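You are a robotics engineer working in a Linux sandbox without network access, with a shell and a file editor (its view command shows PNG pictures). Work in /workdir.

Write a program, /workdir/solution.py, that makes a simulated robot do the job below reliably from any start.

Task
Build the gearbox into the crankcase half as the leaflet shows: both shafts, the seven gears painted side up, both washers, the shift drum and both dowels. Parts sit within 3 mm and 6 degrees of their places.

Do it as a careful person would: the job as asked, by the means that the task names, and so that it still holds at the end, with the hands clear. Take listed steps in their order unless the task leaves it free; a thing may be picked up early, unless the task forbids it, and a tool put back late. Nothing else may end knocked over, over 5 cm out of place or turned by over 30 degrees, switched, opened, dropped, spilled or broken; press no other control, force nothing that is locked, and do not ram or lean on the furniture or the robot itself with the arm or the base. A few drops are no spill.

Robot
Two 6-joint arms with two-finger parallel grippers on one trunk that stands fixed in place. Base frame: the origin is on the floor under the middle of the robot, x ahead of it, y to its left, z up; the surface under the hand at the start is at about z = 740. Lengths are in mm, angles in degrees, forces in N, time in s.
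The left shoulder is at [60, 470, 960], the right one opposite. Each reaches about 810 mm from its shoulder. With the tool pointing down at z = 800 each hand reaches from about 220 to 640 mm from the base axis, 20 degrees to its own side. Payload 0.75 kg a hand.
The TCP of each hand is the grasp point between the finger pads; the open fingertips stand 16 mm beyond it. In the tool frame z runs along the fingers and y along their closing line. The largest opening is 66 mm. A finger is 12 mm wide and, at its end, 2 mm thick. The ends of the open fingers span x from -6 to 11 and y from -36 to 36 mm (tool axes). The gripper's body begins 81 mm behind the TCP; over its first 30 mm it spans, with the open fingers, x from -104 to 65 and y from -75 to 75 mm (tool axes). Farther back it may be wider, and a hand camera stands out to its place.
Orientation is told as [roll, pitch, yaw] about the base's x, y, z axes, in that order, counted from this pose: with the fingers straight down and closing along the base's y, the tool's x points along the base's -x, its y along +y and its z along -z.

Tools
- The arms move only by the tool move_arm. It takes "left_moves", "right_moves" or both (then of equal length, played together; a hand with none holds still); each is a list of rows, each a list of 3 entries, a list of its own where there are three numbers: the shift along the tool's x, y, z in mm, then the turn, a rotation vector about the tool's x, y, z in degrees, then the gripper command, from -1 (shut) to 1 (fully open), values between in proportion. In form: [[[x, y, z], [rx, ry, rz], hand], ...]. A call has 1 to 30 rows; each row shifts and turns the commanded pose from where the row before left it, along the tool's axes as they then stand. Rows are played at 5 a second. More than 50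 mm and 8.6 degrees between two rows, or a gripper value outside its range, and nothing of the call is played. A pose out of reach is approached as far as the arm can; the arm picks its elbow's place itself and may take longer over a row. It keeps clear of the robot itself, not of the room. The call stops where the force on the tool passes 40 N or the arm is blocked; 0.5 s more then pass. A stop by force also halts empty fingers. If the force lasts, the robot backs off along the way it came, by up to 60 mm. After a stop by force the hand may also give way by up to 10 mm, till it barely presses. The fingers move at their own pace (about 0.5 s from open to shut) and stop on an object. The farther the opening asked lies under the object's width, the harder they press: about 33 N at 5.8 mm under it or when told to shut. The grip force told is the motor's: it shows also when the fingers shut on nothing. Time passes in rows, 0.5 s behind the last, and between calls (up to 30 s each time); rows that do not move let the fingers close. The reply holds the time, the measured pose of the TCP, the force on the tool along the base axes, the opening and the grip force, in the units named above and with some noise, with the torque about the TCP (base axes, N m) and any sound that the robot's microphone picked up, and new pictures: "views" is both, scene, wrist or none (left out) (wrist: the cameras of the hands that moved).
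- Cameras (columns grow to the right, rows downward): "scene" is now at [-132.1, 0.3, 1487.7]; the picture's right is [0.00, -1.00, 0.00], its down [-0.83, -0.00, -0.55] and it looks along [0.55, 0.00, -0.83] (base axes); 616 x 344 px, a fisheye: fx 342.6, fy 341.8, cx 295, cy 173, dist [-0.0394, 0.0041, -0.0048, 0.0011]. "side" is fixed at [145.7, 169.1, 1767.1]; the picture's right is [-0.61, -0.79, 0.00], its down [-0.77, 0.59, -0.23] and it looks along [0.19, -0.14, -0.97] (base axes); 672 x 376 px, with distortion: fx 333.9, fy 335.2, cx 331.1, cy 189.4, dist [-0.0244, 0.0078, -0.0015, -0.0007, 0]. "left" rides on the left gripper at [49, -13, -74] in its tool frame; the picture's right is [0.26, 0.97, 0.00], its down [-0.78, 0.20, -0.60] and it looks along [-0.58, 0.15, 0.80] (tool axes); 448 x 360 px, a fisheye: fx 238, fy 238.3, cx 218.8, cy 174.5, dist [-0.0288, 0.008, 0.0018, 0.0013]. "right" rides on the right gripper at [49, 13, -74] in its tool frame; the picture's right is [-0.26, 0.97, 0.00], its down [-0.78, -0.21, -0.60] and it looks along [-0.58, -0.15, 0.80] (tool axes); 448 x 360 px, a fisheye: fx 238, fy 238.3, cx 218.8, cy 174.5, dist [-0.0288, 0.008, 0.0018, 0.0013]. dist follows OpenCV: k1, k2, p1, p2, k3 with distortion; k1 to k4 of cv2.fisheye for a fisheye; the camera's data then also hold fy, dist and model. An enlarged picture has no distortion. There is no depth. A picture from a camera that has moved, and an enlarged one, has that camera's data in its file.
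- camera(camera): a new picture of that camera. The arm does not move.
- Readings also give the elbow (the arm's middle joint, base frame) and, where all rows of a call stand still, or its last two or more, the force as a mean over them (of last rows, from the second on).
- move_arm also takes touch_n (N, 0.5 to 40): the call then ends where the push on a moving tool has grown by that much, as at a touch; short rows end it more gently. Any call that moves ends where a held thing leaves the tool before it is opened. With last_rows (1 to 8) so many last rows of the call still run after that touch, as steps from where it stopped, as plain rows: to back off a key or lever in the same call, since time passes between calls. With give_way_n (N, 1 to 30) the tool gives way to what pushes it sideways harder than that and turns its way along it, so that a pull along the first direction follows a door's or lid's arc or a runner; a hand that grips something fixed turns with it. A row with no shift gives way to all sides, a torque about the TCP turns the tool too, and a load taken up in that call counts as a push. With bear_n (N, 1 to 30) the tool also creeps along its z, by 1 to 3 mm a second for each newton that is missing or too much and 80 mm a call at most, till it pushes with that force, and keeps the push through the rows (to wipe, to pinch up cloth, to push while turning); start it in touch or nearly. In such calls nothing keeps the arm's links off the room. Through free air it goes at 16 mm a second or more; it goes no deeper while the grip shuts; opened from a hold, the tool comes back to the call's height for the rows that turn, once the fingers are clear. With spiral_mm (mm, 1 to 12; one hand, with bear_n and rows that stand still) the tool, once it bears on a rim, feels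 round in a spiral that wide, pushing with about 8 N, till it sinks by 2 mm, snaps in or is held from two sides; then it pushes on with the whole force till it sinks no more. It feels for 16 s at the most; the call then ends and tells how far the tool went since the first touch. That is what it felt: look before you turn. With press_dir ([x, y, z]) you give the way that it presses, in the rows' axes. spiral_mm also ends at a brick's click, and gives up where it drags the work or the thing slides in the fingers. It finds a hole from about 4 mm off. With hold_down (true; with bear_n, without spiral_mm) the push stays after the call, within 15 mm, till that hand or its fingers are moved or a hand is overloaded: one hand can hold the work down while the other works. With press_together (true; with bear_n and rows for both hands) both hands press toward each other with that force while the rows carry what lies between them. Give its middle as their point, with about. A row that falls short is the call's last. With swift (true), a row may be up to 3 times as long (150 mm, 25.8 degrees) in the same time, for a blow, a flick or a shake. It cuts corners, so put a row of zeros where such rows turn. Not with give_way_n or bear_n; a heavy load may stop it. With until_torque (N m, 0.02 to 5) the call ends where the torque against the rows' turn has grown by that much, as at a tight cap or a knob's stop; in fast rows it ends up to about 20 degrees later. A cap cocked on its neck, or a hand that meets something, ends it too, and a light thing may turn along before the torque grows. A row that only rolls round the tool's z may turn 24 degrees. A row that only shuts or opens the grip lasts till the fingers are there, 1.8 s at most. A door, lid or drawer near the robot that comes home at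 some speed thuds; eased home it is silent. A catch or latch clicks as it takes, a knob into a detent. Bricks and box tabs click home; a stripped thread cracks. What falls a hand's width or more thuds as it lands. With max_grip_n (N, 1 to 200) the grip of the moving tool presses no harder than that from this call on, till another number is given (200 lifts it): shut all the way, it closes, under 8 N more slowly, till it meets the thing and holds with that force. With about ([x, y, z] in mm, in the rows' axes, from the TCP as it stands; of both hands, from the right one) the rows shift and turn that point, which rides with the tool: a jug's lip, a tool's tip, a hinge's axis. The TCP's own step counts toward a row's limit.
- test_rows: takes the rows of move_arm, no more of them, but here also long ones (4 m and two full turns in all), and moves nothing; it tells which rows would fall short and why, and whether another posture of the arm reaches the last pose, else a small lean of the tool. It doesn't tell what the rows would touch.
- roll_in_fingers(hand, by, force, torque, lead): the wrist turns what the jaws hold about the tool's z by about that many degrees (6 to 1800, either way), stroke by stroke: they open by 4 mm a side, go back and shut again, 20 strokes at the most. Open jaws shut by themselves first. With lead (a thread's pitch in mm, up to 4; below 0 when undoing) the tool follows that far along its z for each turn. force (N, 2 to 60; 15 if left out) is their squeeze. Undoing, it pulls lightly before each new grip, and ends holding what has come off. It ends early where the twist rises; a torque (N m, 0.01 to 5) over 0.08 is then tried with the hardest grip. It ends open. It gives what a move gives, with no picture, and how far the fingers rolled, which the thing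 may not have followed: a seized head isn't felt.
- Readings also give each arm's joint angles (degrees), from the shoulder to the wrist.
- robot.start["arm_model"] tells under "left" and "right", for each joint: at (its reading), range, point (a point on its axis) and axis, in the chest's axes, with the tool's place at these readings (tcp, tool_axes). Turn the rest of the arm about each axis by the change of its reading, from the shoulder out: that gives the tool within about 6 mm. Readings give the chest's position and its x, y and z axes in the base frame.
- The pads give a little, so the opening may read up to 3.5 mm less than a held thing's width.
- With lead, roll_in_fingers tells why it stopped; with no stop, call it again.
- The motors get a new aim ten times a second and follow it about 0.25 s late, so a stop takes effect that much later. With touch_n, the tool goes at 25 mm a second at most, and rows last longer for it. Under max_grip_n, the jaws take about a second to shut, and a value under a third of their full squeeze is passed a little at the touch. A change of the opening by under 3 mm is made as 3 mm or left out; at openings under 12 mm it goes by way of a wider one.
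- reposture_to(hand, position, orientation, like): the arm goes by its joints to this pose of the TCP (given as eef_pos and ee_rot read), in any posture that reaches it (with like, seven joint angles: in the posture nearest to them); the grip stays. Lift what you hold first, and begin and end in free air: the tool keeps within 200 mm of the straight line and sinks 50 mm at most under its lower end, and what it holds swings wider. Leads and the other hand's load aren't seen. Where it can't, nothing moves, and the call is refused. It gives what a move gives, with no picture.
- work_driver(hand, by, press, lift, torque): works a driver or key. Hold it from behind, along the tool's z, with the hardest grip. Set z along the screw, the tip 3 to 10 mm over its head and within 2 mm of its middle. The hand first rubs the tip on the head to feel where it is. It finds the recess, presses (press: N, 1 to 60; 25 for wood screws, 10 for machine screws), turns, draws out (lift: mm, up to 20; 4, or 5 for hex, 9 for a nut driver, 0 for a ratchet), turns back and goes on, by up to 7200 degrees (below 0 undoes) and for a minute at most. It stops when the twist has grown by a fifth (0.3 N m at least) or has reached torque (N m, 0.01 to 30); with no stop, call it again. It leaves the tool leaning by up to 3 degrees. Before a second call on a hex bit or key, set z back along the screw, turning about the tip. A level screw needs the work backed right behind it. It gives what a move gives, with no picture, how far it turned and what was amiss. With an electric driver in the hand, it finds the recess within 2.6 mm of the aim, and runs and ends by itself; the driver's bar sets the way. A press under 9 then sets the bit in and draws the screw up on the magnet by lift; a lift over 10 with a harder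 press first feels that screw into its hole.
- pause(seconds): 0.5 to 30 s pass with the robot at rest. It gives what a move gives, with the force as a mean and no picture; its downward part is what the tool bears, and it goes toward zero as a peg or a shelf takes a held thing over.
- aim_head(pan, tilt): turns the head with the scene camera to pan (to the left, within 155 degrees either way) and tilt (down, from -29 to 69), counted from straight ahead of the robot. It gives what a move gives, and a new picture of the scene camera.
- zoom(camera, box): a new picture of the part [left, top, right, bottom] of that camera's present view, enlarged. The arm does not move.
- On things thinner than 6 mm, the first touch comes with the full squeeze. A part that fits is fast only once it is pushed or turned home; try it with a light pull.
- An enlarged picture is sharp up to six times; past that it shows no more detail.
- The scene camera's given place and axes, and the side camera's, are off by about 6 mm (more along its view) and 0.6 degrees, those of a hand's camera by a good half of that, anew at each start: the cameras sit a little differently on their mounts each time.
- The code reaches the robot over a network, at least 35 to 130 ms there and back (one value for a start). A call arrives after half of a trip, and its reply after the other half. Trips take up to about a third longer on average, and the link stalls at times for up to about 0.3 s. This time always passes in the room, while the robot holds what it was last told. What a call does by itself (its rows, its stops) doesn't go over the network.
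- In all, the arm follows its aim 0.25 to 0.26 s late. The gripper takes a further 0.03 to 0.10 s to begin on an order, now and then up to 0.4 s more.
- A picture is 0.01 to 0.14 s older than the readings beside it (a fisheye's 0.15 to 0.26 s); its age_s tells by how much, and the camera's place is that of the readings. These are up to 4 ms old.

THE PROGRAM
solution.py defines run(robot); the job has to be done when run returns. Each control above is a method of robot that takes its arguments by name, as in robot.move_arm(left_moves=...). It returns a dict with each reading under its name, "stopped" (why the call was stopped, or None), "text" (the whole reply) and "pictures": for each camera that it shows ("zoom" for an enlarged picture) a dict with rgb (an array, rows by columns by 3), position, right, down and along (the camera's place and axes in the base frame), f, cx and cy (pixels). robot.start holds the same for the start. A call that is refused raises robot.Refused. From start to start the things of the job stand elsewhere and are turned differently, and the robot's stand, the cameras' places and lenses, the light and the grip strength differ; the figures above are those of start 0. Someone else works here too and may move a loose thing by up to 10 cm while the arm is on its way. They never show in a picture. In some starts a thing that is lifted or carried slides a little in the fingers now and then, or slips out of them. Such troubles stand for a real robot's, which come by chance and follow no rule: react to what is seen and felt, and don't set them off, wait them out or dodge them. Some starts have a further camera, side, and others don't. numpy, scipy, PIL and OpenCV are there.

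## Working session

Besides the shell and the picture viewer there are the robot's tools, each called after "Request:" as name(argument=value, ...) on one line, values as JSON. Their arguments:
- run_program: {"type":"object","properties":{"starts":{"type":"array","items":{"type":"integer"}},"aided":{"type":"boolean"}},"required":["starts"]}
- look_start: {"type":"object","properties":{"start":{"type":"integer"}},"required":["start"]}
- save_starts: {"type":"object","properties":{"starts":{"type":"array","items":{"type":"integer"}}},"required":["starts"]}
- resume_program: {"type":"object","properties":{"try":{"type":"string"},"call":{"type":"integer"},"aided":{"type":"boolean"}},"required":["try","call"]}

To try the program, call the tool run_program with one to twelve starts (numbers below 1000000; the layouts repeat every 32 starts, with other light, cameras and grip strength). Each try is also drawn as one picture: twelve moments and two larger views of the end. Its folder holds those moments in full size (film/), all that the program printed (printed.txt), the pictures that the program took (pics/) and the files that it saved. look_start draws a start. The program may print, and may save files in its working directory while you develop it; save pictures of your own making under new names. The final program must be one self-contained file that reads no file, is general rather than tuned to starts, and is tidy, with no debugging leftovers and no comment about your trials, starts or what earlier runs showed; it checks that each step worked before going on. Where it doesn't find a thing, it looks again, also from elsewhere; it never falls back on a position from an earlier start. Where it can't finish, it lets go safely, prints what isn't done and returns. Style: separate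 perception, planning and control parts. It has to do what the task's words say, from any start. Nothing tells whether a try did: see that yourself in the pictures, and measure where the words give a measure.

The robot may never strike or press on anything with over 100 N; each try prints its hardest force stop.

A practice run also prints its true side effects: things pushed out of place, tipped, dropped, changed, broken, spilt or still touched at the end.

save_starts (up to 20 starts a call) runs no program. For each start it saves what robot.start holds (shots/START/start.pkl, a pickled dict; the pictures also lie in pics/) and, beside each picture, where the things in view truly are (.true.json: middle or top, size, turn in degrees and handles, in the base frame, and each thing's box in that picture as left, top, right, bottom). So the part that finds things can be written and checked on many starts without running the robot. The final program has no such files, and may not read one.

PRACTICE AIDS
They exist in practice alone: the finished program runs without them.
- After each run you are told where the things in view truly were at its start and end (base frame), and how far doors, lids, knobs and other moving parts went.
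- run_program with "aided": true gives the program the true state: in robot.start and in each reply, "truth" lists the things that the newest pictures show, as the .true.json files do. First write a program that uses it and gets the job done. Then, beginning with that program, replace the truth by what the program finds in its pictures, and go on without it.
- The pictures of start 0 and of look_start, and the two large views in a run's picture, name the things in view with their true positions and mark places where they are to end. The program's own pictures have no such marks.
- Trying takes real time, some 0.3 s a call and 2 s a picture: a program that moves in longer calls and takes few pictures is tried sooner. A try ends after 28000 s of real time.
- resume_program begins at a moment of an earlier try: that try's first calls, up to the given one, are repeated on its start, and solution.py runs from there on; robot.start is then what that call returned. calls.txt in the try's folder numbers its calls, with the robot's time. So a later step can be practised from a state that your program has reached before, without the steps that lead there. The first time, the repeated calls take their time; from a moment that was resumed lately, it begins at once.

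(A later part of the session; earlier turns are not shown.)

Request:
run_program(starts=[140,64,65,66,67,69,71,72,73,77,78,79])

```text
start 140: the program ran to its end; ended at 1258 s after 656 calls; force stops 0; side effects: none; picture: runs/025_start140/film.png
truly, at the start (base frame, mm): main shaft middle [550.0, -155.0, 803.0], turned 90.0 degrees; countershaft middle [500.0, -205.0, 795.0], turned 90.0 degrees; red marked gear middle [559.0, 273.0, 748.0], turned -91.0 degrees; yellow marked gear middle [469.0, 288.0, 748.0], turned 89.0 degrees; green marked gear middle [416.0, 221.0, 748.0], turned 91.0 degrees; blue marked gear middle [304.0, 135.0, 748.0], turned -133.0 degrees; white marked gear middle [363.0, 228.0, 748.0], turned 79.0 degrees; orange marked gear middle [279.0, 201.0, 748.0], turned 122.0 degrees; purple marked gear middle [312.0, 1.0, 748.0], turned -77.0 degrees; thrust washer middle [320.0, -130.0, 741.0], turned 84.0 degrees; thrust washer middle [384.0, -270.0, 741.0], turned 100.0 degrees; case dowel middle [337.0, -85.0, 750.0], turned -153.0 degrees; shift drum middle [613.0, -72.0, 757.0], turned -97.0 degrees; red bullet plug middle [302.0, -336.0, 746.0], turned 0.0 degrees; yellow bullet plug middle [374.0, -336.0, 746.0], turned 0.0 degrees; white bullet plug middle [338.0, -366.0, 746.0], turned 0.0 degrees
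truly, at the end (base frame, mm): main shaft middle [465.0, 34.0, 825.0], turned 171.0 degrees; countershaft middle [465.0, -5.0, 817.0], turned 134.0 degrees; red marked gear middle [466.0, -5.0, 792.0], turned -130.0 degrees; yellow marked gear middle [465.0, -5.0, 808.0], turned -146.0 degrees; green marked gear middle [465.0, -5.0, 823.0], turned 135.0 degrees; blue marked gear middle [465.0, -5.0, 838.0], turned 165.0 degrees; white marked gear middle [465.0, 34.0, 807.0], turned 84.0 degrees; orange marked gear middle [465.0, 34.0, 823.0], turned -76.0 degrees; purple marked gear middle [465.0, 34.0, 838.0], turned 151.0 degrees; thrust washer middle [465.0, 34.0, 846.0], turned 75.0 degrees; case dowel middle [397.0, -77.0, 804.0], turned 49.0 degrees; thrust washer middle [465.0, -5.0, 846.0], turned -165.0 degrees; case dowel middle [404.0, 138.0, 804.0], turned -133.0 degrees; shift drum middle [503.0, -44.0, 813.0], turned 23.0 degrees; white bullet plug middle [338.0, -366.0, 746.0], turned 0.0 degrees; red bullet plug middle [302.0, -336.0, 746.0], turned 0.0 degrees
orange gear: it left the fingers
purple gear: it left the fingers
main shaft's washer: it left the fingers
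The gearbox is built.
calls 657 real 1552 cpu 175

start 64: the program ran to its end; ended at 1043 s after 530 calls; force stops 0; side effects: none; picture: runs/025_start64/film.png
truly, at the start (base frame, mm): main shaft middle [500.0, -205.0, 803.0], turned 90.0 degrees; countershaft middle [450.0, -255.0, 795.0], turned 90.0 degrees; red marked gear middle [456.0, 224.0, 748.0], turned 156.0 degrees; yellow marked gear middle [637.0, 203.0, 748.0], turned -73.0 degrees; green marked gear middle [419.0, 149.0, 748.0], turned -180.0 degrees; blue marked gear middle [269.0, -80.0, 748.0], turned -63.0 degrees; white marked gear middle [238.0, 162.0, 748.0], turned 0.0 degrees; orange marked gear middle [247.0, 28.0, 748.0], turned -61.0 degrees; purple marked gear middle [302.0, 195.0, 748.0], turned 158.0 degrees; thrust washer middle [282.0, -200.0, 748.0], turned 90.0 degrees; case dowel middle [282.0, -336.0, 750.0], turned 117.0 degrees; thrust washer middle [264.0, -293.0, 741.0], turned 56.0 degrees; case dowel middle [366.0, -306.0, 750.0], turned 103.0 degrees; shift drum middle [232.0, -195.0, 785.0], turned 158.0 degrees; yellow bullet plug middle [324.0, -386.0, 746.0], turned 0.0 degrees; red bullet plug middle [252.0, -386.0, 746.0], turned 0.0 degrees
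truly, at the end (base frame, mm): main shaft middle [415.0, -16.0, 825.0], turned 109.0 degrees; countershaft middle [415.0, -55.0, 817.0], turned -151.0 degrees; red marked gear middle [415.0, -54.0, 792.0], turned 146.0 degrees; yellow marked gear middle [414.0, -55.0, 808.0], turned -118.0 degrees; green marked gear middle [415.0, -54.0, 823.0], turned -176.0 degrees; blue marked gear middle [415.0, -55.0, 838.0], turned -18.0 degrees; white marked gear middle [415.0, -16.0, 807.0], turned 81.0 degrees; orange marked gear middle [414.0, -16.0, 823.0], turned -127.0 degrees; purple marked gear middle [415.0, -16.0, 838.0], turned 93.0 degrees; thrust washer middle [415.0, -55.0, 846.0], turned -12.0 degrees; case dowel middle [347.0, -127.0, 804.0], turned 118.0 degrees; case dowel middle [354.0, 88.0, 804.0], turned -180.0 degrees; shift drum middle [453.0, -94.0, 813.0], turned 111.0 degrees; white bullet plug middle [288.0, -416.0, 746.0], turned 0.0 degrees; green bullet plug middle [360.0, -436.0, 746.0], turned 0.0 degrees; red bullet plug middle [252.0, -386.0, 746.0], turned 0.0 degrees
The gearbox is built.
calls 531 real 1393 cpu 148

start 65: the program did not end by itself; ended at 16 s after 14 calls; force stops 0; side effects: none; picture: runs/025_start65/film.png
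truly, at the start (base frame, mm): main shaft middle [550.0, -255.0, 803.0], turned 90.0 degrees; countershaft middle [500.0, -305.0, 795.0], turned 90.0 degrees; red marked gear middle [462.0, 121.0, 748.0], turned -79.0 degrees; yellow marked gear middle [328.0, 109.0, 748.0], turned -32.0 degrees; green marked gear middle [370.0, 182.0, 748.0], turned 90.0 degrees; blue marked gear middle [309.0, 191.0, 748.0], turned -179.0 degrees; white marked gear middle [289.0, -84.0, 748.0], turned -163.0 degrees; orange marked gear middle [323.0, -148.0, 748.0], turned -132.0 degrees; purple marked gear middle [354.0, -46.0, 748.0], turned 154.0 degrees; thrust washer middle [330.0, -205.0, 741.0], turned 86.0 degrees; case dowel middle [400.0, -379.0, 750.0], turned -113.0 degrees; thrust washer middle [294.0, -334.0, 741.0], turned 77.0 degrees; case dowel middle [283.0, 27.0, 750.0], turned 176.0 degrees; shift drum middle [605.0, -339.0, 785.0], turned -180.0 degrees; yellow bullet plug middle [374.0, -436.0, 746.0], turned 0.0 degrees; red bullet plug middle [302.0, -436.0, 746.0], turned 0.0 degrees
truly, at the end (base frame, mm): main shaft middle [550.0, -255.0, 803.0], turned 90.0 degrees; countershaft middle [500.0, -305.0, 795.0], turned 90.0 degrees; red marked gear middle [462.0, 121.0, 748.0], turned -79.0 degrees; yellow marked gear middle [328.0, 109.0, 748.0], turned -32.0 degrees; green marked gear middle [370.0, 182.0, 748.0], turned 90.0 degrees; blue marked gear middle [309.0, 191.0, 748.0], turned -179.0 degrees; white marked gear middle [289.0, -84.0, 748.0], turned -163.0 degrees; orange marked gear middle [323.0, -148.0, 748.0], turned -132.0 degrees; purple marked gear middle [354.0, -46.0, 748.0], turned 154.0 degrees; thrust washer middle [330.0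, -205.0, 741.0], turned 86.0 degrees; case dowel middle [400.0, -379.0, 750.0], turned -113.0 degrees; thrust washer middle [294.0, -334.0, 741.0], turned 77.0 degrees; case dowel middle [283.0, 27.0, 750.0], turned 176.0 degrees; shift drum middle [605.0, -339.0, 785.0], turned -180.0 degrees; white bullet plug middle [338.0, -466.0, 746.0], turned 0.0 degrees; red bullet plug middle [302.0, -436.0, 746.0], turned 0.0 degrees

start 66: the program ran to its end; ended at 964 s after 567 calls; force stops 0; side effects: none; picture: runs/025_start66/film.png
truly, at the start (base frame, mm): main shaft middle [550.0, -155.0, 803.0], turned 90.0 degrees; countershaft middle [500.0, -205.0, 795.0], turned 90.0 degrees; red marked gear middle [567.0, 216.0, 748.0], turned 86.0 degrees; yellow marked gear middle [578.0, 309.0, 748.0], turned 65.0 degrees; green marked gear middle [357.0, 263.0, 748.0], turned 44.0 degrees; blue marked gear middle [431.0, 237.0, 748.0], turned 56.0 degrees; white marked gear middle [286.0, -42.0, 748.0], turned 120.0 degrees; orange marked gear middle [327.0, 113.0, 748.0], turned 90.0 degrees; purple marked gear middle [350.0, 48.0, 748.0], turned 14.0 degrees; thrust washer middle [310.0, -124.0, 741.0], turned 84.0 degrees; case dowel middle [293.0, -86.0, 750.0], turned -128.0 degrees; thrust washer middle [337.0, -196.0, 748.0], turned 87.0 degrees; case dowel middle [329.0, -254.0, 750.0], turned 175.0 degrees; shift drum middle [271.0, -283.0, 785.0], turned -89.0 degrees; red bullet plug middle [302.0, -336.0, 746.0], turned 0.0 degrees; yellow bullet plug middle [374.0, -336.0, 746.0], turned 0.0 degrees
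truly, at the end (base frame, mm): main shaft middle [465.0, 34.0, 825.0], turned 167.0 degrees; countershaft middle [465.0, -5.0, 817.0], turned 131.0 degrees; red marked gear middle [465.0, -5.0, 792.0], turned 82.0 degrees; yellow marked gear middle [465.0, -4.0, 808.0], turned 15.0 degrees; green marked gear middle [465.0, -5.0, 823.0], turned 164.0 degrees; blue marked gear middle [465.0, -5.0, 838.0], turned -12.0 degrees; white marked gear middle [465.0, 34.0, 807.0], turned 140.0 degrees; orange marked gear middle [465.0, 34.0, 823.0], turned 61.0 degrees; purple marked gear middle [465.0, 34.0, 838.0], turned -47.0 degrees; thrust washer middle [465.0, -4.0, 846.0], turned 54.0 degrees; case dowel middle [404.0, 138.0, 804.0], turned -74.0 degrees; thrust washer middle [465.0, 34.0, 846.0], turned 52.0 degrees; case dowel middle [397.0, -77.0, 804.0], turned -175.0 degrees; shift drum middle [503.0, -44.0, 813.0], turned 167.0 degrees; white bullet plug middle [338.0, -366.0, 746.0], turned 0.0 degrees; red bullet plug middle [302.0, -336.0, 746.0], turned 0.0 degrees
The gearbox is built.
calls 568 real 1274 cpu 105

start 67: the program ran to its end; ended at 1627 s after 831 calls; force stops 0; side effects: none; picture: runs/025_start67/film.png
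truly, at the start (base frame, mm): main shaft middle [550.0, -55.0, 803.0], turned 90.0 degrees; countershaft middle [500.0, -105.0, 795.0], turned 90.0 degrees; red marked gear middle [502.0, 333.0, 748.0], turned 24.0 degrees; yellow marked gear middle [357.0, 316.0, 748.0], turned -147.0 degrees; green marked gear middle [297.0, 399.0, 748.0], turned -131.0 degrees; blue marked gear middle [428.0, 352.0, 748.0], turned 105.0 degrees; white marked gear middle [344.0, 15.0, 748.0], turned 175.0 degrees; orange marked gear middle [273.0, 303.0, 748.0], turned -88.0 degrees; purple marked gear middle [308.0, 241.0, 748.0], turned 16.0 degrees; thrust washer middle [335.0, -53.0, 748.0], turned 100.0 degrees; case dowel middle [271.0, -20.0, 750.0], turned 27.0 degrees; thrust washer middle [283.0, -99.0, 741.0], turned 96.0 degrees; case dowel middle [585.0, 165.0, 750.0], turned 73.0 degrees; shift drum middle [302.0, 113.0, 785.0], turned -6.0 degrees; yellow bullet plug middle [374.0, -236.0, 746.0], turned 0.0 degrees; red bullet plug middle [302.0, -236.0, 746.0], turned 0.0 degrees
truly, at the end (base frame, mm): main shaft middle [465.0, 134.0, 825.0], turned 60.0 degrees; countershaft middle [465.0, 95.0, 817.0], turned 85.0 degrees; red marked gear middle [465.0, 95.0, 792.0], turned 163.0 degrees; yellow marked gear middle [465.0, 95.0, 807.0], turned -61.0 degrees; green marked gear middle [465.0, 95.0, 823.0], turned 159.0 degrees; blue marked gear middle [465.0, 95.0, 838.0], turned 46.0 degrees; white marked gear middle [465.0, 134.0, 807.0], turned 79.0 degrees; orange marked gear middle [465.0, 134.0, 822.0], turned -139.0 degrees; purple marked gear middle [465.0, 134.0, 837.0], turned -29.0 degrees; thrust washer middle [465.0, 134.0, 846.0], turned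 95.0 degrees; case dowel middle [404.0, 238.0, 804.0], turned 41.0 degrees; thrust washer middle [465.0, 95.0, 846.0], turned 74.0 degrees; case dowel middle [397.0, 23.0, 804.0], turned 21.0 degrees; shift drum middle [503.0, 56.0, 813.0], turned -6.0 degrees; white bullet plug middle [338.0, -266.0, 746.0], turned 0.0 degrees; green bullet plug middle [410.0, -286.0, 746.0], turned 0.0 degrees
right dowel: it is not in its seat
right dowel: the fingers did not close on it
The gearbox is built.
calls 832 real 2016 cpu 355

start 69: the program ran to its end; ended at 1295 s after 705 calls; force stops 0; side effects: none; picture: runs/025_start69/film.png
truly, at the start (base frame, mm): main shaft middle [550.0, -155.0, 803.0], turned 90.0 degrees; countershaft middle [500.0, -205.0, 795.0], turned 90.0 degrees; red marked gear middle [583.0, 231.0, 748.0], turned 89.0 degrees; yellow marked gear middle [395.0, 246.0, 748.0], turned 119.0 degrees; green marked gear middle [495.0, 239.0, 748.0], turned 138.0 degrees; blue marked gear middle [593.0, 98.0, 748.0], turned 97.0 degrees; white marked gear middle [318.0, -89.0, 748.0], turned -100.0 degrees; orange marked gear middle [310.0, 160.0, 748.0], turned -169.0 degrees; purple marked gear middle [307.0, -22.0, 748.0], turned -67.0 degrees; thrust washer middle [336.0, -149.0, 748.0], turned 88.0 degrees; case dowel middle [291.0, 46.0, 750.0], turned -68.0 degrees; thrust washer middle [314.0, -219.0, 741.0], turned 82.0 degrees; case dowel middle [295.0, 117.0, 750.0], turned -101.0 degrees; shift drum middle [367.0, -274.0, 785.0], turned 7.0 degrees; red bullet plug middle [302.0, -336.0, 746.0], turned 0.0 degrees; yellow bullet plug middle [374.0, -336.0, 746.0], turned 0.0 degrees
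truly, at the end (base frame, mm): main shaft middle [465.0, 34.0, 825.0], turned 169.0 degrees; countershaft middle [465.0, -5.0, 817.0], turned 126.0 degrees; red marked gear middle [465.0, -5.0, 792.0], turned 62.0 degrees; yellow marked gear middle [465.0, -5.0, 807.0], turned 58.0 degrees; green marked gear middle [465.0, -5.0, 823.0], turned 52.0 degrees; blue marked gear middle [465.0, -5.0, 838.0], turned 22.0 degrees; white marked gear middle [465.0, 34.0, 807.0], turned -100.0 degrees; orange marked gear middle [465.0, 34.0, 822.0], turned 126.0 degrees; purple marked gear middle [465.0, 34.0, 837.0], turned -83.0 degrees; thrust washer middle [465.0, 34.0, 846.0], turned 112.0 degrees; case dowel middle [404.0, 138.0, 804.0], turned -59.0 degrees; thrust washer middle [465.0, -5.0, 846.0], turned 43.0 degrees; case dowel middle [397.0, -77.0, 804.0], turned -115.0 degrees; shift drum middle [503.0, -44.0, 813.0], turned -91.0 degrees; white bullet plug middle [338.0, -366.0, 746.0], turned 0.0 degrees; red bullet plug middle [302.0, -336.0, 746.0], turned 0.0 degrees
green gear: it left the fingers
orange gear: it is not where it was seen
purple gear: it left the fingers
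The gearbox is built.
calls 706 real 1650 cpu 176

start 71: the program ran to its end; ended at 1160 s after 652 calls; force stops 0; side effects: none; picture: runs/025_start71/film.png
truly, at the start (base frame, mm): main shaft middle [550.0, -155.0, 803.0], turned 90.0 degrees; countershaft middle [500.0, -205.0, 795.0], turned 90.0 degrees; red marked gear middle [574.0, 218.0, 748.0], turned 78.0 degrees; yellow marked gear middle [417.0, 268.0, 748.0], turned -125.0 degrees; green marked gear middle [299.0, 194.0, 748.0], turned 47.0 degrees; blue marked gear middle [332.0, 276.0, 748.0], turned 49.0 degrees; white marked gear middle [304.0, 129.0, 748.0], turned 94.0 degrees; orange marked gear middle [537.0, 314.0, 748.0], turned -60.0 degrees; purple marked gear middle [309.0, 67.0, 748.0], turned -23.0 degrees; thrust washer middle [305.0, -151.0, 745.0], turned 98.0 degrees; case dowel middle [291.0, -46.0, 750.0], turned -55.0 degrees; thrust washer middle [334.0, -219.0, 741.0], turned 66.0 degrees; case dowel middle [350.0, -51.0, 750.0], turned -86.0 degrees; shift drum middle [294.0, -91.0, 785.0], turned -78.0 degrees; red bullet plug middle [302.0, -336.0, 746.0], turned 0.0 degrees; yellow bullet plug middle [374.0, -336.0, 746.0], turned 0.0 degrees
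truly, at the end (base frame, mm): main shaft middle [465.0, 34.0, 825.0], turned 170.0 degrees; countershaft middle [465.0, -5.0, 817.0], turned 125.0 degrees; red marked gear middle [465.0, -5.0, 792.0], turned 83.0 degrees; yellow marked gear middle [465.0, -5.0, 808.0], turned 10.0 degrees; green marked gear middle [465.0, -5.0, 823.0], turned -144.0 degrees; blue marked gear middle [465.0, -5.0, 838.0], turned -176.0 degrees; white marked gear middle [465.0, 34.0, 807.0], turned 109.0 degrees; orange marked gear middle [465.0, 34.0, 822.0], turned -110.0 degrees; purple marked gear middle [465.0, 34.0, 837.0], turned -39.0 degrees; thrust washer middle [465.0, -5.0, 846.0], turned -25.0 degrees; case dowel middle [404.0, 138.0, 804.0], turned -60.0 degrees; thrust washer middle [465.0, 35.0, 846.0], turned -85.0 degrees; case dowel middle [397.0, -77.0, 804.0], turned 161.0 degrees; shift drum middle [503.0, -44.0, 813.0], turned 148.0 degrees; white bullet plug middle [338.0, -366.0, 746.0], turned 0.0 degrees; red bullet plug middle [302.0, -336.0, 746.0], turned 0.0 degrees
The gearbox is built.
calls 653 real 1554 cpu 124

start 72: the program ran to its end; ended at 1234 s after 677 calls; force stops 0; side effects: none; picture: runs/025_start72/film.png
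truly, at the start (base frame, mm): main shaft middle [600.0, -305.0, 803.0], turned 90.0 degrees; countershaft middle [550.0, -355.0, 795.0], turned 90.0 degrees; red marked gear middle [429.0, 126.0, 748.0], turned -73.0 degrees; yellow marked gear middle [619.0, 68.0, 748.0], turned -120.0 degrees; green marked gear middle [531.0, 112.0, 748.0], turned 106.0 degrees; blue marked gear middle [388.0, 27.0, 748.0], turned 83.0 degrees; white marked gear middle [325.0, 86.0, 748.0], turned -146.0 degrees; orange marked gear middle [389.0, -52.0, 748.0], turned 117.0 degrees; purple marked gear middle [344.0, 162.0, 748.0], turned 67.0 degrees; thrust washer middle [363.0, -283.0, 741.0], turned 98.0 degrees; case dowel middle [461.0, -357.0, 750.0], turned -148.0 degrees; thrust washer middle [374.0, -220.0, 741.0], turned 112.0 degrees; case dowel middle [362.0, -126.0, 750.0], turned 10.0 degrees; shift drum middle [374.0, -430.0, 785.0], turned -83.0 degrees; red bullet plug middle [352.0, -486.0, 746.0], turned 0.0 degrees; yellow bullet plug middle [424.0, -486.0, 746.0], turned 0.0 degrees
truly, at the end (base frame, mm): main shaft middle [515.0, -116.0, 825.0], turned 110.0 degrees; countershaft middle [515.0, -155.0, 817.0], turned 162.0 degrees; red marked gear middle [515.0, -155.0, 792.0], turned -116.0 degrees; yellow marked gear middle [515.0, -155.0, 808.0], turned 127.0 degrees; green marked gear middle [515.0, -155.0, 823.0], turned 55.0 degrees; blue marked gear middle [515.0, -155.0, 838.0], turned 118.0 degrees; white marked gear middle [515.0, -116.0, 807.0], turned -127.0 degrees; orange marked gear middle [515.0, -116.0, 822.0], turned -173.0 degrees; purple marked gear middle [515.0, -116.0, 837.0], turned 126.0 degrees; thrust washer middle [515.0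, -155.0, 846.0], turned 69.0 degrees; case dowel middle [447.0, -227.0, 804.0], turned 67.0 degrees; thrust washer middle [515.0, -116.0, 846.0], turned 137.0 degrees; case dowel middle [454.0, -12.0, 804.0], turned 10.0 degrees; shift drum middle [553.0, -194.0, 813.0], turned -72.0 degrees; red bullet plug middle [352.0, -486.0, 746.0], turned 0.0 degrees; white bullet plug middle [388.0, -516.0, 746.0], turned 0.0 degrees
yellow gear: it cannot be taken as planned
The gearbox is built.
calls 678 real 1569 cpu 150

start 73: the program ran to its end; ended at 1501 s after 834 calls; force stops 0; side effects: none; picture: runs/025_start73/film.png
truly, at the start (base frame, mm): main shaft middle [550.0, -155.0, 803.0], turned 90.0 degrees; countershaft middle [500.0, -205.0, 795.0], turned 90.0 degrees; red marked gear middle [545.0, 228.0, 748.0], turned 86.0 degrees; yellow marked gear middle [422.0, 313.0, 748.0], turned 119.0 degrees; green marked gear middle [458.0, 210.0, 748.0], turned -144.0 degrees; blue marked gear middle [314.0, 159.0, 748.0], turned -17.0 degrees; white marked gear middle [299.0, -72.0, 748.0], turned -82.0 degrees; orange marked gear middle [328.0, 235.0, 748.0], turned -138.0 degrees; purple marked gear middle [321.0, 22.0, 748.0], turned -102.0 degrees; thrust washer middle [310.0, -133.0, 741.0], turned 93.0 degrees; thrust washer middle [310.0, -186.0, 745.0], turned 97.0 degrees; case dowel middle [586.0, -101.0, 750.0], turned 96.0 degrees; shift drum middle [390.0, -264.0, 785.0], turned -176.0 degrees; red bullet plug middle [302.0, -336.0, 746.0], turned 0.0 degrees; yellow bullet plug middle [374.0, -336.0, 746.0], turned 0.0 degrees; white bullet plug middle [338.0, -366.0, 746.0], turned 0.0 degrees
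truly, at the end (base frame, mm): main shaft middle [465.0, 34.0, 825.0], turned 174.0 degrees; countershaft middle [465.0, -5.0, 817.0], turned 134.0 degrees; red marked gear middle [465.0, -5.0, 792.0], turned 80.0 degrees; yellow marked gear middle [465.0, -5.0, 808.0], turned 44.0 degrees; green marked gear middle [465.0, -5.0, 823.0], turned -140.0 degrees; blue marked gear middle [465.0, -5.0, 838.0], turned -87.0 degrees; white marked gear middle [465.0, 34.0, 807.0], turned -97.0 degrees; orange marked gear middle [465.0, 34.0, 823.0], turned 147.0 degrees; purple marked gear middle [465.0, 34.0, 838.0], turned 177.0 degrees; thrust washer middle [465.0, -5.0, 846.0], turned 45.0 degrees; case dowel middle [404.0, 138.0, 804.0], turned 153.0 degrees; thrust washer middle [465.0, 34.0, 846.0], turned 66.0 degrees; case dowel middle [397.0, -77.0, 804.0], turned 91.0 degrees; shift drum middle [503.0, -44.0, 813.0], turned 94.0 degrees; white bullet plug middle [338.0, -366.0, 746.0], turned 0.0 degrees; red bullet plug middle [302.0, -336.0, 746.0], turned 0.0 degrees
main shaft: it does not find its way in
countershaft's washer: it cannot be taken as planned
right dowel: it sits badly in the fingers
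The gearbox is built.
calls 835 real 1944 cpu 219

start 77: the program ran to its end; ended at 1084 s after 616 calls; force stops 0; side effects: none; picture: runs/025_start77/film.png
truly, at the start (base frame, mm): main shaft middle [550.0, -155.0, 803.0], turned 90.0 degrees; countershaft middle [500.0, -205.0, 795.0], turned 90.0 degrees; red marked gear middle [551.0, 264.0, 748.0], turned 59.0 degrees; yellow marked gear middle [462.0, 293.0, 748.0], turned -174.0 degrees; green marked gear middle [331.0, 173.0, 748.0], turned 101.0 degrees; blue marked gear middle [372.0, 267.0, 748.0], turned 96.0 degrees; white marked gear middle [329.0, 86.0, 748.0], turned 37.0 degrees; orange marked gear middle [452.0, 207.0, 748.0], turned 164.0 degrees; purple marked gear middle [323.0, 25.0, 748.0], turned -95.0 degrees; thrust washer middle [297.0, -147.0, 745.0], turned 82.0 degrees; case dowel middle [302.0, -65.0, 750.0], turned -108.0 degrees; thrust washer middle [312.0, -224.0, 741.0], turned 103.0 degrees; case dowel middle [368.0, -260.0, 750.0], turned 20.0 degrees; shift drum middle [480.0, -256.0, 785.0], turned 167.0 degrees; yellow bullet plug middle [374.0, -336.0, 746.0], turned 0.0 degrees; red bullet plug middle [302.0, -336.0, 746.0], turned 0.0 degrees
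truly, at the end (base frame, mm): main shaft middle [465.0, 34.0, 825.0], turned 170.0 degrees; countershaft middle [465.0, -5.0, 817.0], turned 102.0 degrees; red marked gear middle [465.0, -5.0, 792.0], turned 14.0 degrees; yellow marked gear middle [465.0, -5.0, 808.0], turned 126.0 degrees; green marked gear middle [465.0, -5.0, 823.0], turned 21.0 degrees; blue marked gear middle [465.0, -5.0, 838.0], turned -145.0 degrees; white marked gear middle [465.0, 34.0, 807.0], turned 16.0 degrees; orange marked gear middle [465.0, 34.0, 823.0], turned 179.0 degrees; purple marked gear middle [465.0, 34.0, 838.0], turned -131.0 degrees; thrust washer middle [465.0, 34.0, 846.0], turned -48.0 degrees; case dowel middle [404.0, 138.0, 804.0], turned -92.0 degrees; thrust washer middle [465.0, -5.0, 846.0], turned 91.0 degrees; case dowel middle [397.0, -77.0, 804.0], turned 35.0 degrees; shift drum middle [503.0, -44.0, 813.0], turned 61.0 degrees; white bullet plug middle [338.0, -366.0, 746.0], turned 0.0 degrees; red bullet plug middle [302.0, -336.0, 746.0], turned 0.0 degrees
The gearbox is built.
calls 617 real 1472 cpu 120

start 78: the program ran to its end; ended at 1099 s after 617 calls; force stops 0; side effects: none; picture: runs/025_start78/film.png
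truly, at the start (base frame, mm): main shaft middle [500.0, -305.0, 803.0], turned 90.0 degrees; countershaft middle [450.0, -355.0, 795.0], turned 90.0 degrees; red marked gear middle [534.0, 103.0, 748.0], turned 82.0 degrees; yellow marked gear middle [448.0, 126.0, 748.0], turned 89.0 degrees; green marked gear middle [302.0, 119.0, 748.0], turned -161.0 degrees; blue marked gear middle [240.0, 17.0, 748.0], turned -77.0 degrees; white marked gear middle [370.0, 83.0, 748.0], turned 167.0 degrees; orange marked gear middle [277.0, -133.0, 748.0], turned 42.0 degrees; purple marked gear middle [264.0, -205.0, 748.0], turned -166.0 degrees; thrust washer middle [264.0, -278.0, 741.0], turned 119.0 degrees; case dowel middle [272.0, -389.0, 750.0], turned 17.0 degrees; thrust washer middle [329.0, -421.0, 741.0], turned 96.0 degrees; case dowel middle [297.0, -42.0, 750.0], turned 80.0 degrees; shift drum middle [402.0, -256.0, 786.0], turned -159.0 degrees; yellow bullet plug middle [324.0, -486.0, 746.0], turned 0.0 degrees; gearbox leaflet middle [657.0, -173.0, 873.0], turned -83.0 degrees
truly, at the end (base frame, mm): main shaft middle [415.0, -116.0, 825.0], turned 116.0 degrees; countershaft middle [415.0, -155.0, 817.0], turned 161.0 degrees; red marked gear middle [415.0, -155.0, 792.0], turned 103.0 degrees; yellow marked gear middle [415.0, -155.0, 808.0], turned 26.0 degrees; green marked gear middle [415.0, -155.0, 823.0], turned 179.0 degrees; blue marked gear middle [415.0, -155.0, 838.0], turned 173.0 degrees; white marked gear middle [415.0, -116.0, 807.0], turned -177.0 degrees; orange marked gear middle [415.0, -116.0, 822.0], turned 94.0 degrees; purple marked gear middle [415.0, -116.0, 837.0], turned -106.0 degrees; thrust washer middle [415.0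, -155.0, 846.0], turned 72.0 degrees; case dowel middle [354.0, -12.0, 804.0], turned 47.0 degrees; thrust washer middle [415.0, -116.0, 846.0], turned 98.0 degrees; case dowel middle [347.0, -227.0, 804.0], turned -10.0 degrees; shift drum middle [453.0, -194.0, 813.0], turned -75.0 degrees; white bullet plug middle [288.0, -516.0, 746.0], turned 0.0 degrees; red bullet plug middle [252.0, -486.0, 746.0], turned 0.0 degrees
yellow gear: it left the fingers
The gearbox is built.
calls 618 real 1390 cpu 128

start 79: the program ran to its end; ended at 1110 s after 625 calls; force stops 0; side effects: none; picture: runs/025_start79/film.png
truly, at the start (base frame, mm): main shaft middle [550.0, -305.0, 803.0], turned 90.0 degrees; countershaft middle [500.0, -355.0, 795.0], turned 90.0 degrees; red marked gear middle [550.0, 80.0, 748.0], turned 90.0 degrees; yellow marked gear middle [461.0, 129.0, 748.0], turned -13.0 degrees; green marked gear middle [373.0, 79.0, 748.0], turned -159.0 degrees; blue marked gear middle [343.0, 154.0, 748.0], turned 173.0 degrees; white marked gear middle [329.0, 12.0, 748.0], turned -163.0 degrees; orange marked gear middle [301.0, -144.0, 748.0], turned 141.0 degrees; purple marked gear middle [305.0, -234.0, 748.0], turned 143.0 degrees; thrust washer middle [335.0, -297.0, 748.0], turned 100.0 degrees; case dowel middle [298.0, -408.0, 750.0], turned 111.0 degrees; thrust washer middle [327.0, -355.0, 747.0], turned 95.0 degrees; case dowel middle [616.0, -337.0, 750.0], turned 167.0 degrees; shift drum middle [382.0, -420.0, 785.0], turned -149.0 degrees; yellow bullet plug middle [374.0, -486.0, 746.0], turned 0.0 degrees; white bullet plug middle [338.0, -516.0, 746.0], turned 0.0 degrees
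truly, at the end (base frame, mm): main shaft middle [465.0, -116.0, 825.0], turned 116.0 degrees; countershaft middle [465.0, -155.0, 817.0], turned 161.0 degrees; red marked gear middle [465.0, -154.0, 792.0], turned 131.0 degrees; yellow marked gear middle [465.0, -154.0, 808.0], turned 51.0 degrees; green marked gear middle [465.0, -155.0, 823.0], turned -160.0 degrees; blue marked gear middle [465.0, -154.0, 838.0], turned 162.0 degrees; white marked gear middle [465.0, -116.0, 807.0], turned -113.0 degrees; orange marked gear middle [465.0, -116.0, 822.0], turned 161.0 degrees; purple marked gear middle [465.0, -116.0, 837.0], turned 177.0 degrees; thrust washer middle [465.0, -116.0, 846.0], turned 146.0 degrees; case dowel middle [397.0, -227.0, 804.0], turned 135.0 degrees; thrust washer middle [465.0, -154.0, 846.0], turned 96.0 degrees; case dowel middle [404.0, -12.0, 804.0], turned -139.0 degrees; shift drum middle [503.0, -194.0, 813.0], turned -134.0 degrees; red bullet plug middle [302.0, -486.0, 746.0], turned 0.0 degrees; white bullet plug middle [338.0, -516.0, 746.0], turned 0.0 degrees
The gearbox is built.
calls 626 real 1491 cpu 117
```

```bash
cd /workdir; ls -la runs/025_start65; cat runs/025_start65/calls.txt; cat runs/025_start65/printed.txt | tail; cat runs/025_start65/trace.txt | cut -c1-200 | tail -20; grep -n "washer" runs/025_start64/trace.txt | cut -c1-170; dmesg 2>/dev/null | tail -5; free -m; cat /sys/fs/cgroup/memory.events 2>/dev/null; cat /sys/fs/cgroup/memory.peak 2>/dev/null
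```

```text
total 1244
drwxr-xr-x  4 agent agent    4096 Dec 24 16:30 .
drwxr-xr-x 85 agent agent    4096 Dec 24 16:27 ..
-rw-r--r--  1 agent agent     226 Jan  1  1970 calls.txt
drwxr-xr-x  2 agent agent    4096 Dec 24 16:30 film
-rw-r--r--  1 agent agent 1115742 Jan  1  1970 film.png
drwxr-xr-x  2 agent agent    4096 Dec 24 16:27 pics
-rw-r--r--  1 agent agent       0 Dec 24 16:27 printed.txt
-rw-r--r--  1 agent agent  130129 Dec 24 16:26 solution.py
-rw-r--r--  1 agent agent    1626 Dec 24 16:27 trace.txt
1 1.1 s pause
2 1.9 s reposture_to
3 6.3 s move_arm
4 7.4 s pause
5 8.3 s reposture_to
6 10.7 s move_arm
7 12.1 s aim_head
8 13.5 s zoom
9 14.8 s zoom
10 14.9 s zoom
11 15.0 s zoom
12 15.2 s zoom
13 15.3 s zoom
14 15.5 s zoom
  14     sighting 0.55 [  85.  -188.8  744. ] [0. 0. 1.]
  14 found countershaft [  35.  -238.8  744. ] [0. 0. 1.]
  14     sighting 0.81 [  85.  -188.8  744. ] [0. 0. 1.]
  14 found main shaft [  85.  -188.8  744. ] [0. 0. 1.]
  14     sighting 0.83 [ -3.69 186.63 740.18] [0.01 0.   1.  ]
  14 found red gear [ -3.69 186.63 740.18] [0.01 0.   1.  ]
  14     sighting 0.84 [-137.41  175.18  740.15] [0.01 0.   1.  ]
  14     sighting 0.43 [-142.17 -135.28  740.15] [-0.01  0.    1.  ]
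  14     sighting 0.42 [-177.25 -262.09  740.16] [-0.01  0.    1.  ]
  14 found yellow gear [-137.41  175.18  740.15] [0.01 0.   1.  ]
  14     sighting 0.82 [-94.81 247.54 740.14] [0.01 0.   1.  ]
  14 found green gear [-94.81 247.54 740.14] [0.01 0.   1.  ]
  14     sighting 0.86 [-156.32  256.76  740.12] [0.01 0.   1.  ]
  14 found blue gear [-156.32  256.76  740.12] [0.01 0.   1.  ]
  14     sighting 0.83 [-176.11  -17.88  740.04] [ 0. -0.  1.]
  14 found white gear [-176.11  -17.88  740.04] [ 0. -0.  1.]
  14     sighting 0.81 [-141.9   -81.35  740.05] [ 0. -0.  1.]
  14 found orange gear [-141.9   -81.35  740.05] [ 0. -0.  1.]
  14     sighting 0.83 [-111.64   20.44  740.11] [ 0.01 -0.    1.  ]
  14 found purple gear [-111.64   20.44  740.11] [ 0.01 -0.    1.  ]
28:  14 found main shaft's washer [-151.24 -278.11  740.05] [ 0. -0.  1.]
29:  14 found countershaft's washer [-128.98 -186.43  740.03] [ 0. -0.  1.]
401: 367 plan main shaft's washer right 0.1 1.4 lean 0 7 1 0.0 
405: 373 measure main shaft's washer 88 88 60 87 0.9 [-150.96 -277.73  740.27] [ 0. -0.  1.] moved [0.27 0.38 0.23]
420: 388 held main shaft's washer 40 81 shift [ 2.06  0.21 -0.85] turn [0.34 0.43 0.  ] w 25.9
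438: 404 seated main shaft's washer 49 49 0.58 [-0.38  0.76  1.08] [ 0.01 -0.    1.  ]
439: 404 plan countershaft's washer right 0.4 1.0 lean 0 0 1 0.0 
442: 407 measure countershaft's washer 31 78 23 80 0.37 [-136.36 -183.34  740.59] [ 0. -0.  1.] moved [-7.38  3.09  0.56]
457: 422 held countershaft's washer 46 86 shift [ 4.67  0.2  -6.75] turn [-0.75 -0.27  0.  ] w 25.9
461: 425 held countershaft's washer 45 86 shift [ 0.3  -0.1  -0.52] turn [-0.59  1.15 -0.02] w 25.9
477: 439 seated countershaft's washer 46 49 0.57 [-0.55 -0.27  1.36] [ 0. -0.  1.]
               total        used        free      shared  buff/cache   available
Mem:            3984         386        3473          13         364        3598
Swap:              0           0           0
```

View /workdir/runs/025_start64/film.png

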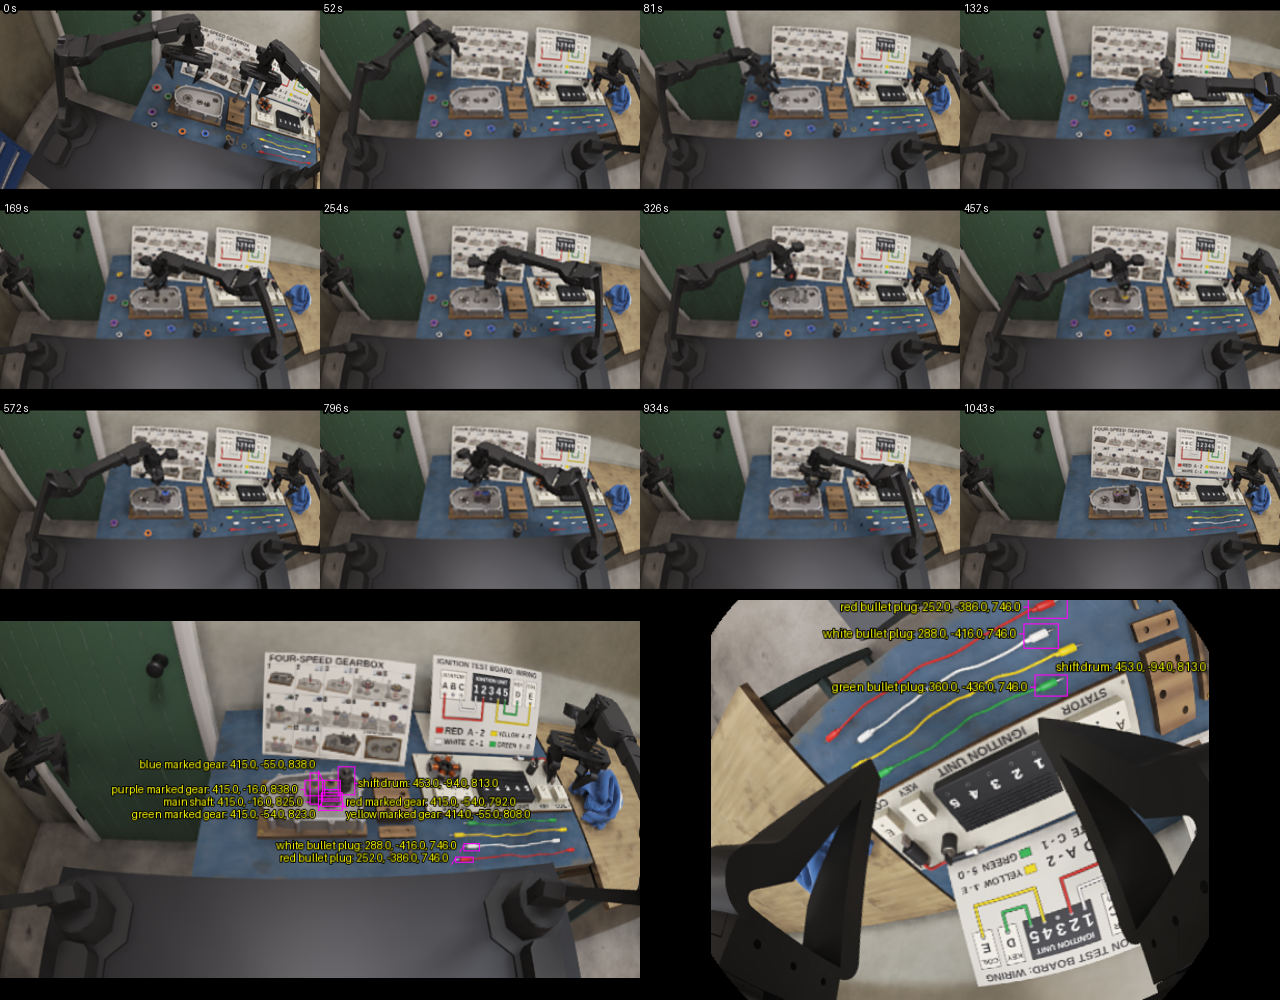

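```bash
cd /workdir; cat dev/pics.py; ls runs/025_start64/pics | tail -8; cat dev/f8.py | head -50
```

```text
import sys; sys.path.insert(0,'/workdir/dev')
from off import *
ims=[];L=[]
for a in sys.argv[1:]:
    run,*calls=a.split(':'); log,_=load(run)
    for c in calls:
        im=picture(log,int(c))['rgb']; k=560/max(im.shape[:2]); ims.append(cv2.resize(im,None,fx=k,fy=k,interpolation=cv2.INTER_AREA)); L.append(run[-7:]+':'+c)
montage(ims,3,'pics.png',L)
561_right.json
561_right.png
562_zoom.json
562_zoom.png
578_right.json
578_right.png
579_zoom.json
579_zoom.png
exec(open('/workdir/dev/fd.py').read())
from multiprocessing import Pool
def one(d):
    D=data(d); parts=gearbox(); bench=D['bench']; t0=time.time(); out=[]
    low=lambda places: bench.height(places,-2)<RACK_Z+2
    def ident(views,tag):
        for v in views: v.blockers=v.blockers+parts
        for shape in (COUNTERSHAFT, MAIN_SHAFT, *GEARS.values(), DRUM, WASHER, DOWEL):
            ps=[p for p in parts if p.pose is None and p.shape is shape]
            if ps:
                for p,pose in zip(ps,[s.pose for s in search(views,parts,shape,low,False) if s.merit>least_merit(shape)]): p.pose=pose; p.tag=tag
    ident(D['tiles'],'t')
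    for k,v in enumerate(D['hands'][1::2]): ident([v],f'h{k}')
    for p in parts:
        key={'gear':p.name.replace(' gear',' marked gear'),'washer':'thrust washer','dowel':'case dowel'}.get(p.name.split()[-1],p.name)
        if p.pose is None: out.append(f'{p.name} MISSING'); continue
        e=min([norm(t['b']-p.middle) for t in D['truth'] if t['name']==key],default=-1)
        if e>3 or e<0 or p.tag!='t': out.append(f'{p.name} {p.tag} {e:.1f}')
    return f"{d[-7:]} {time.time()-t0:.0f}s "+' | '.join(out)
with Pool(2) as P:
    for l in P.imap(one,RUNS): print(l,flush=True)
```

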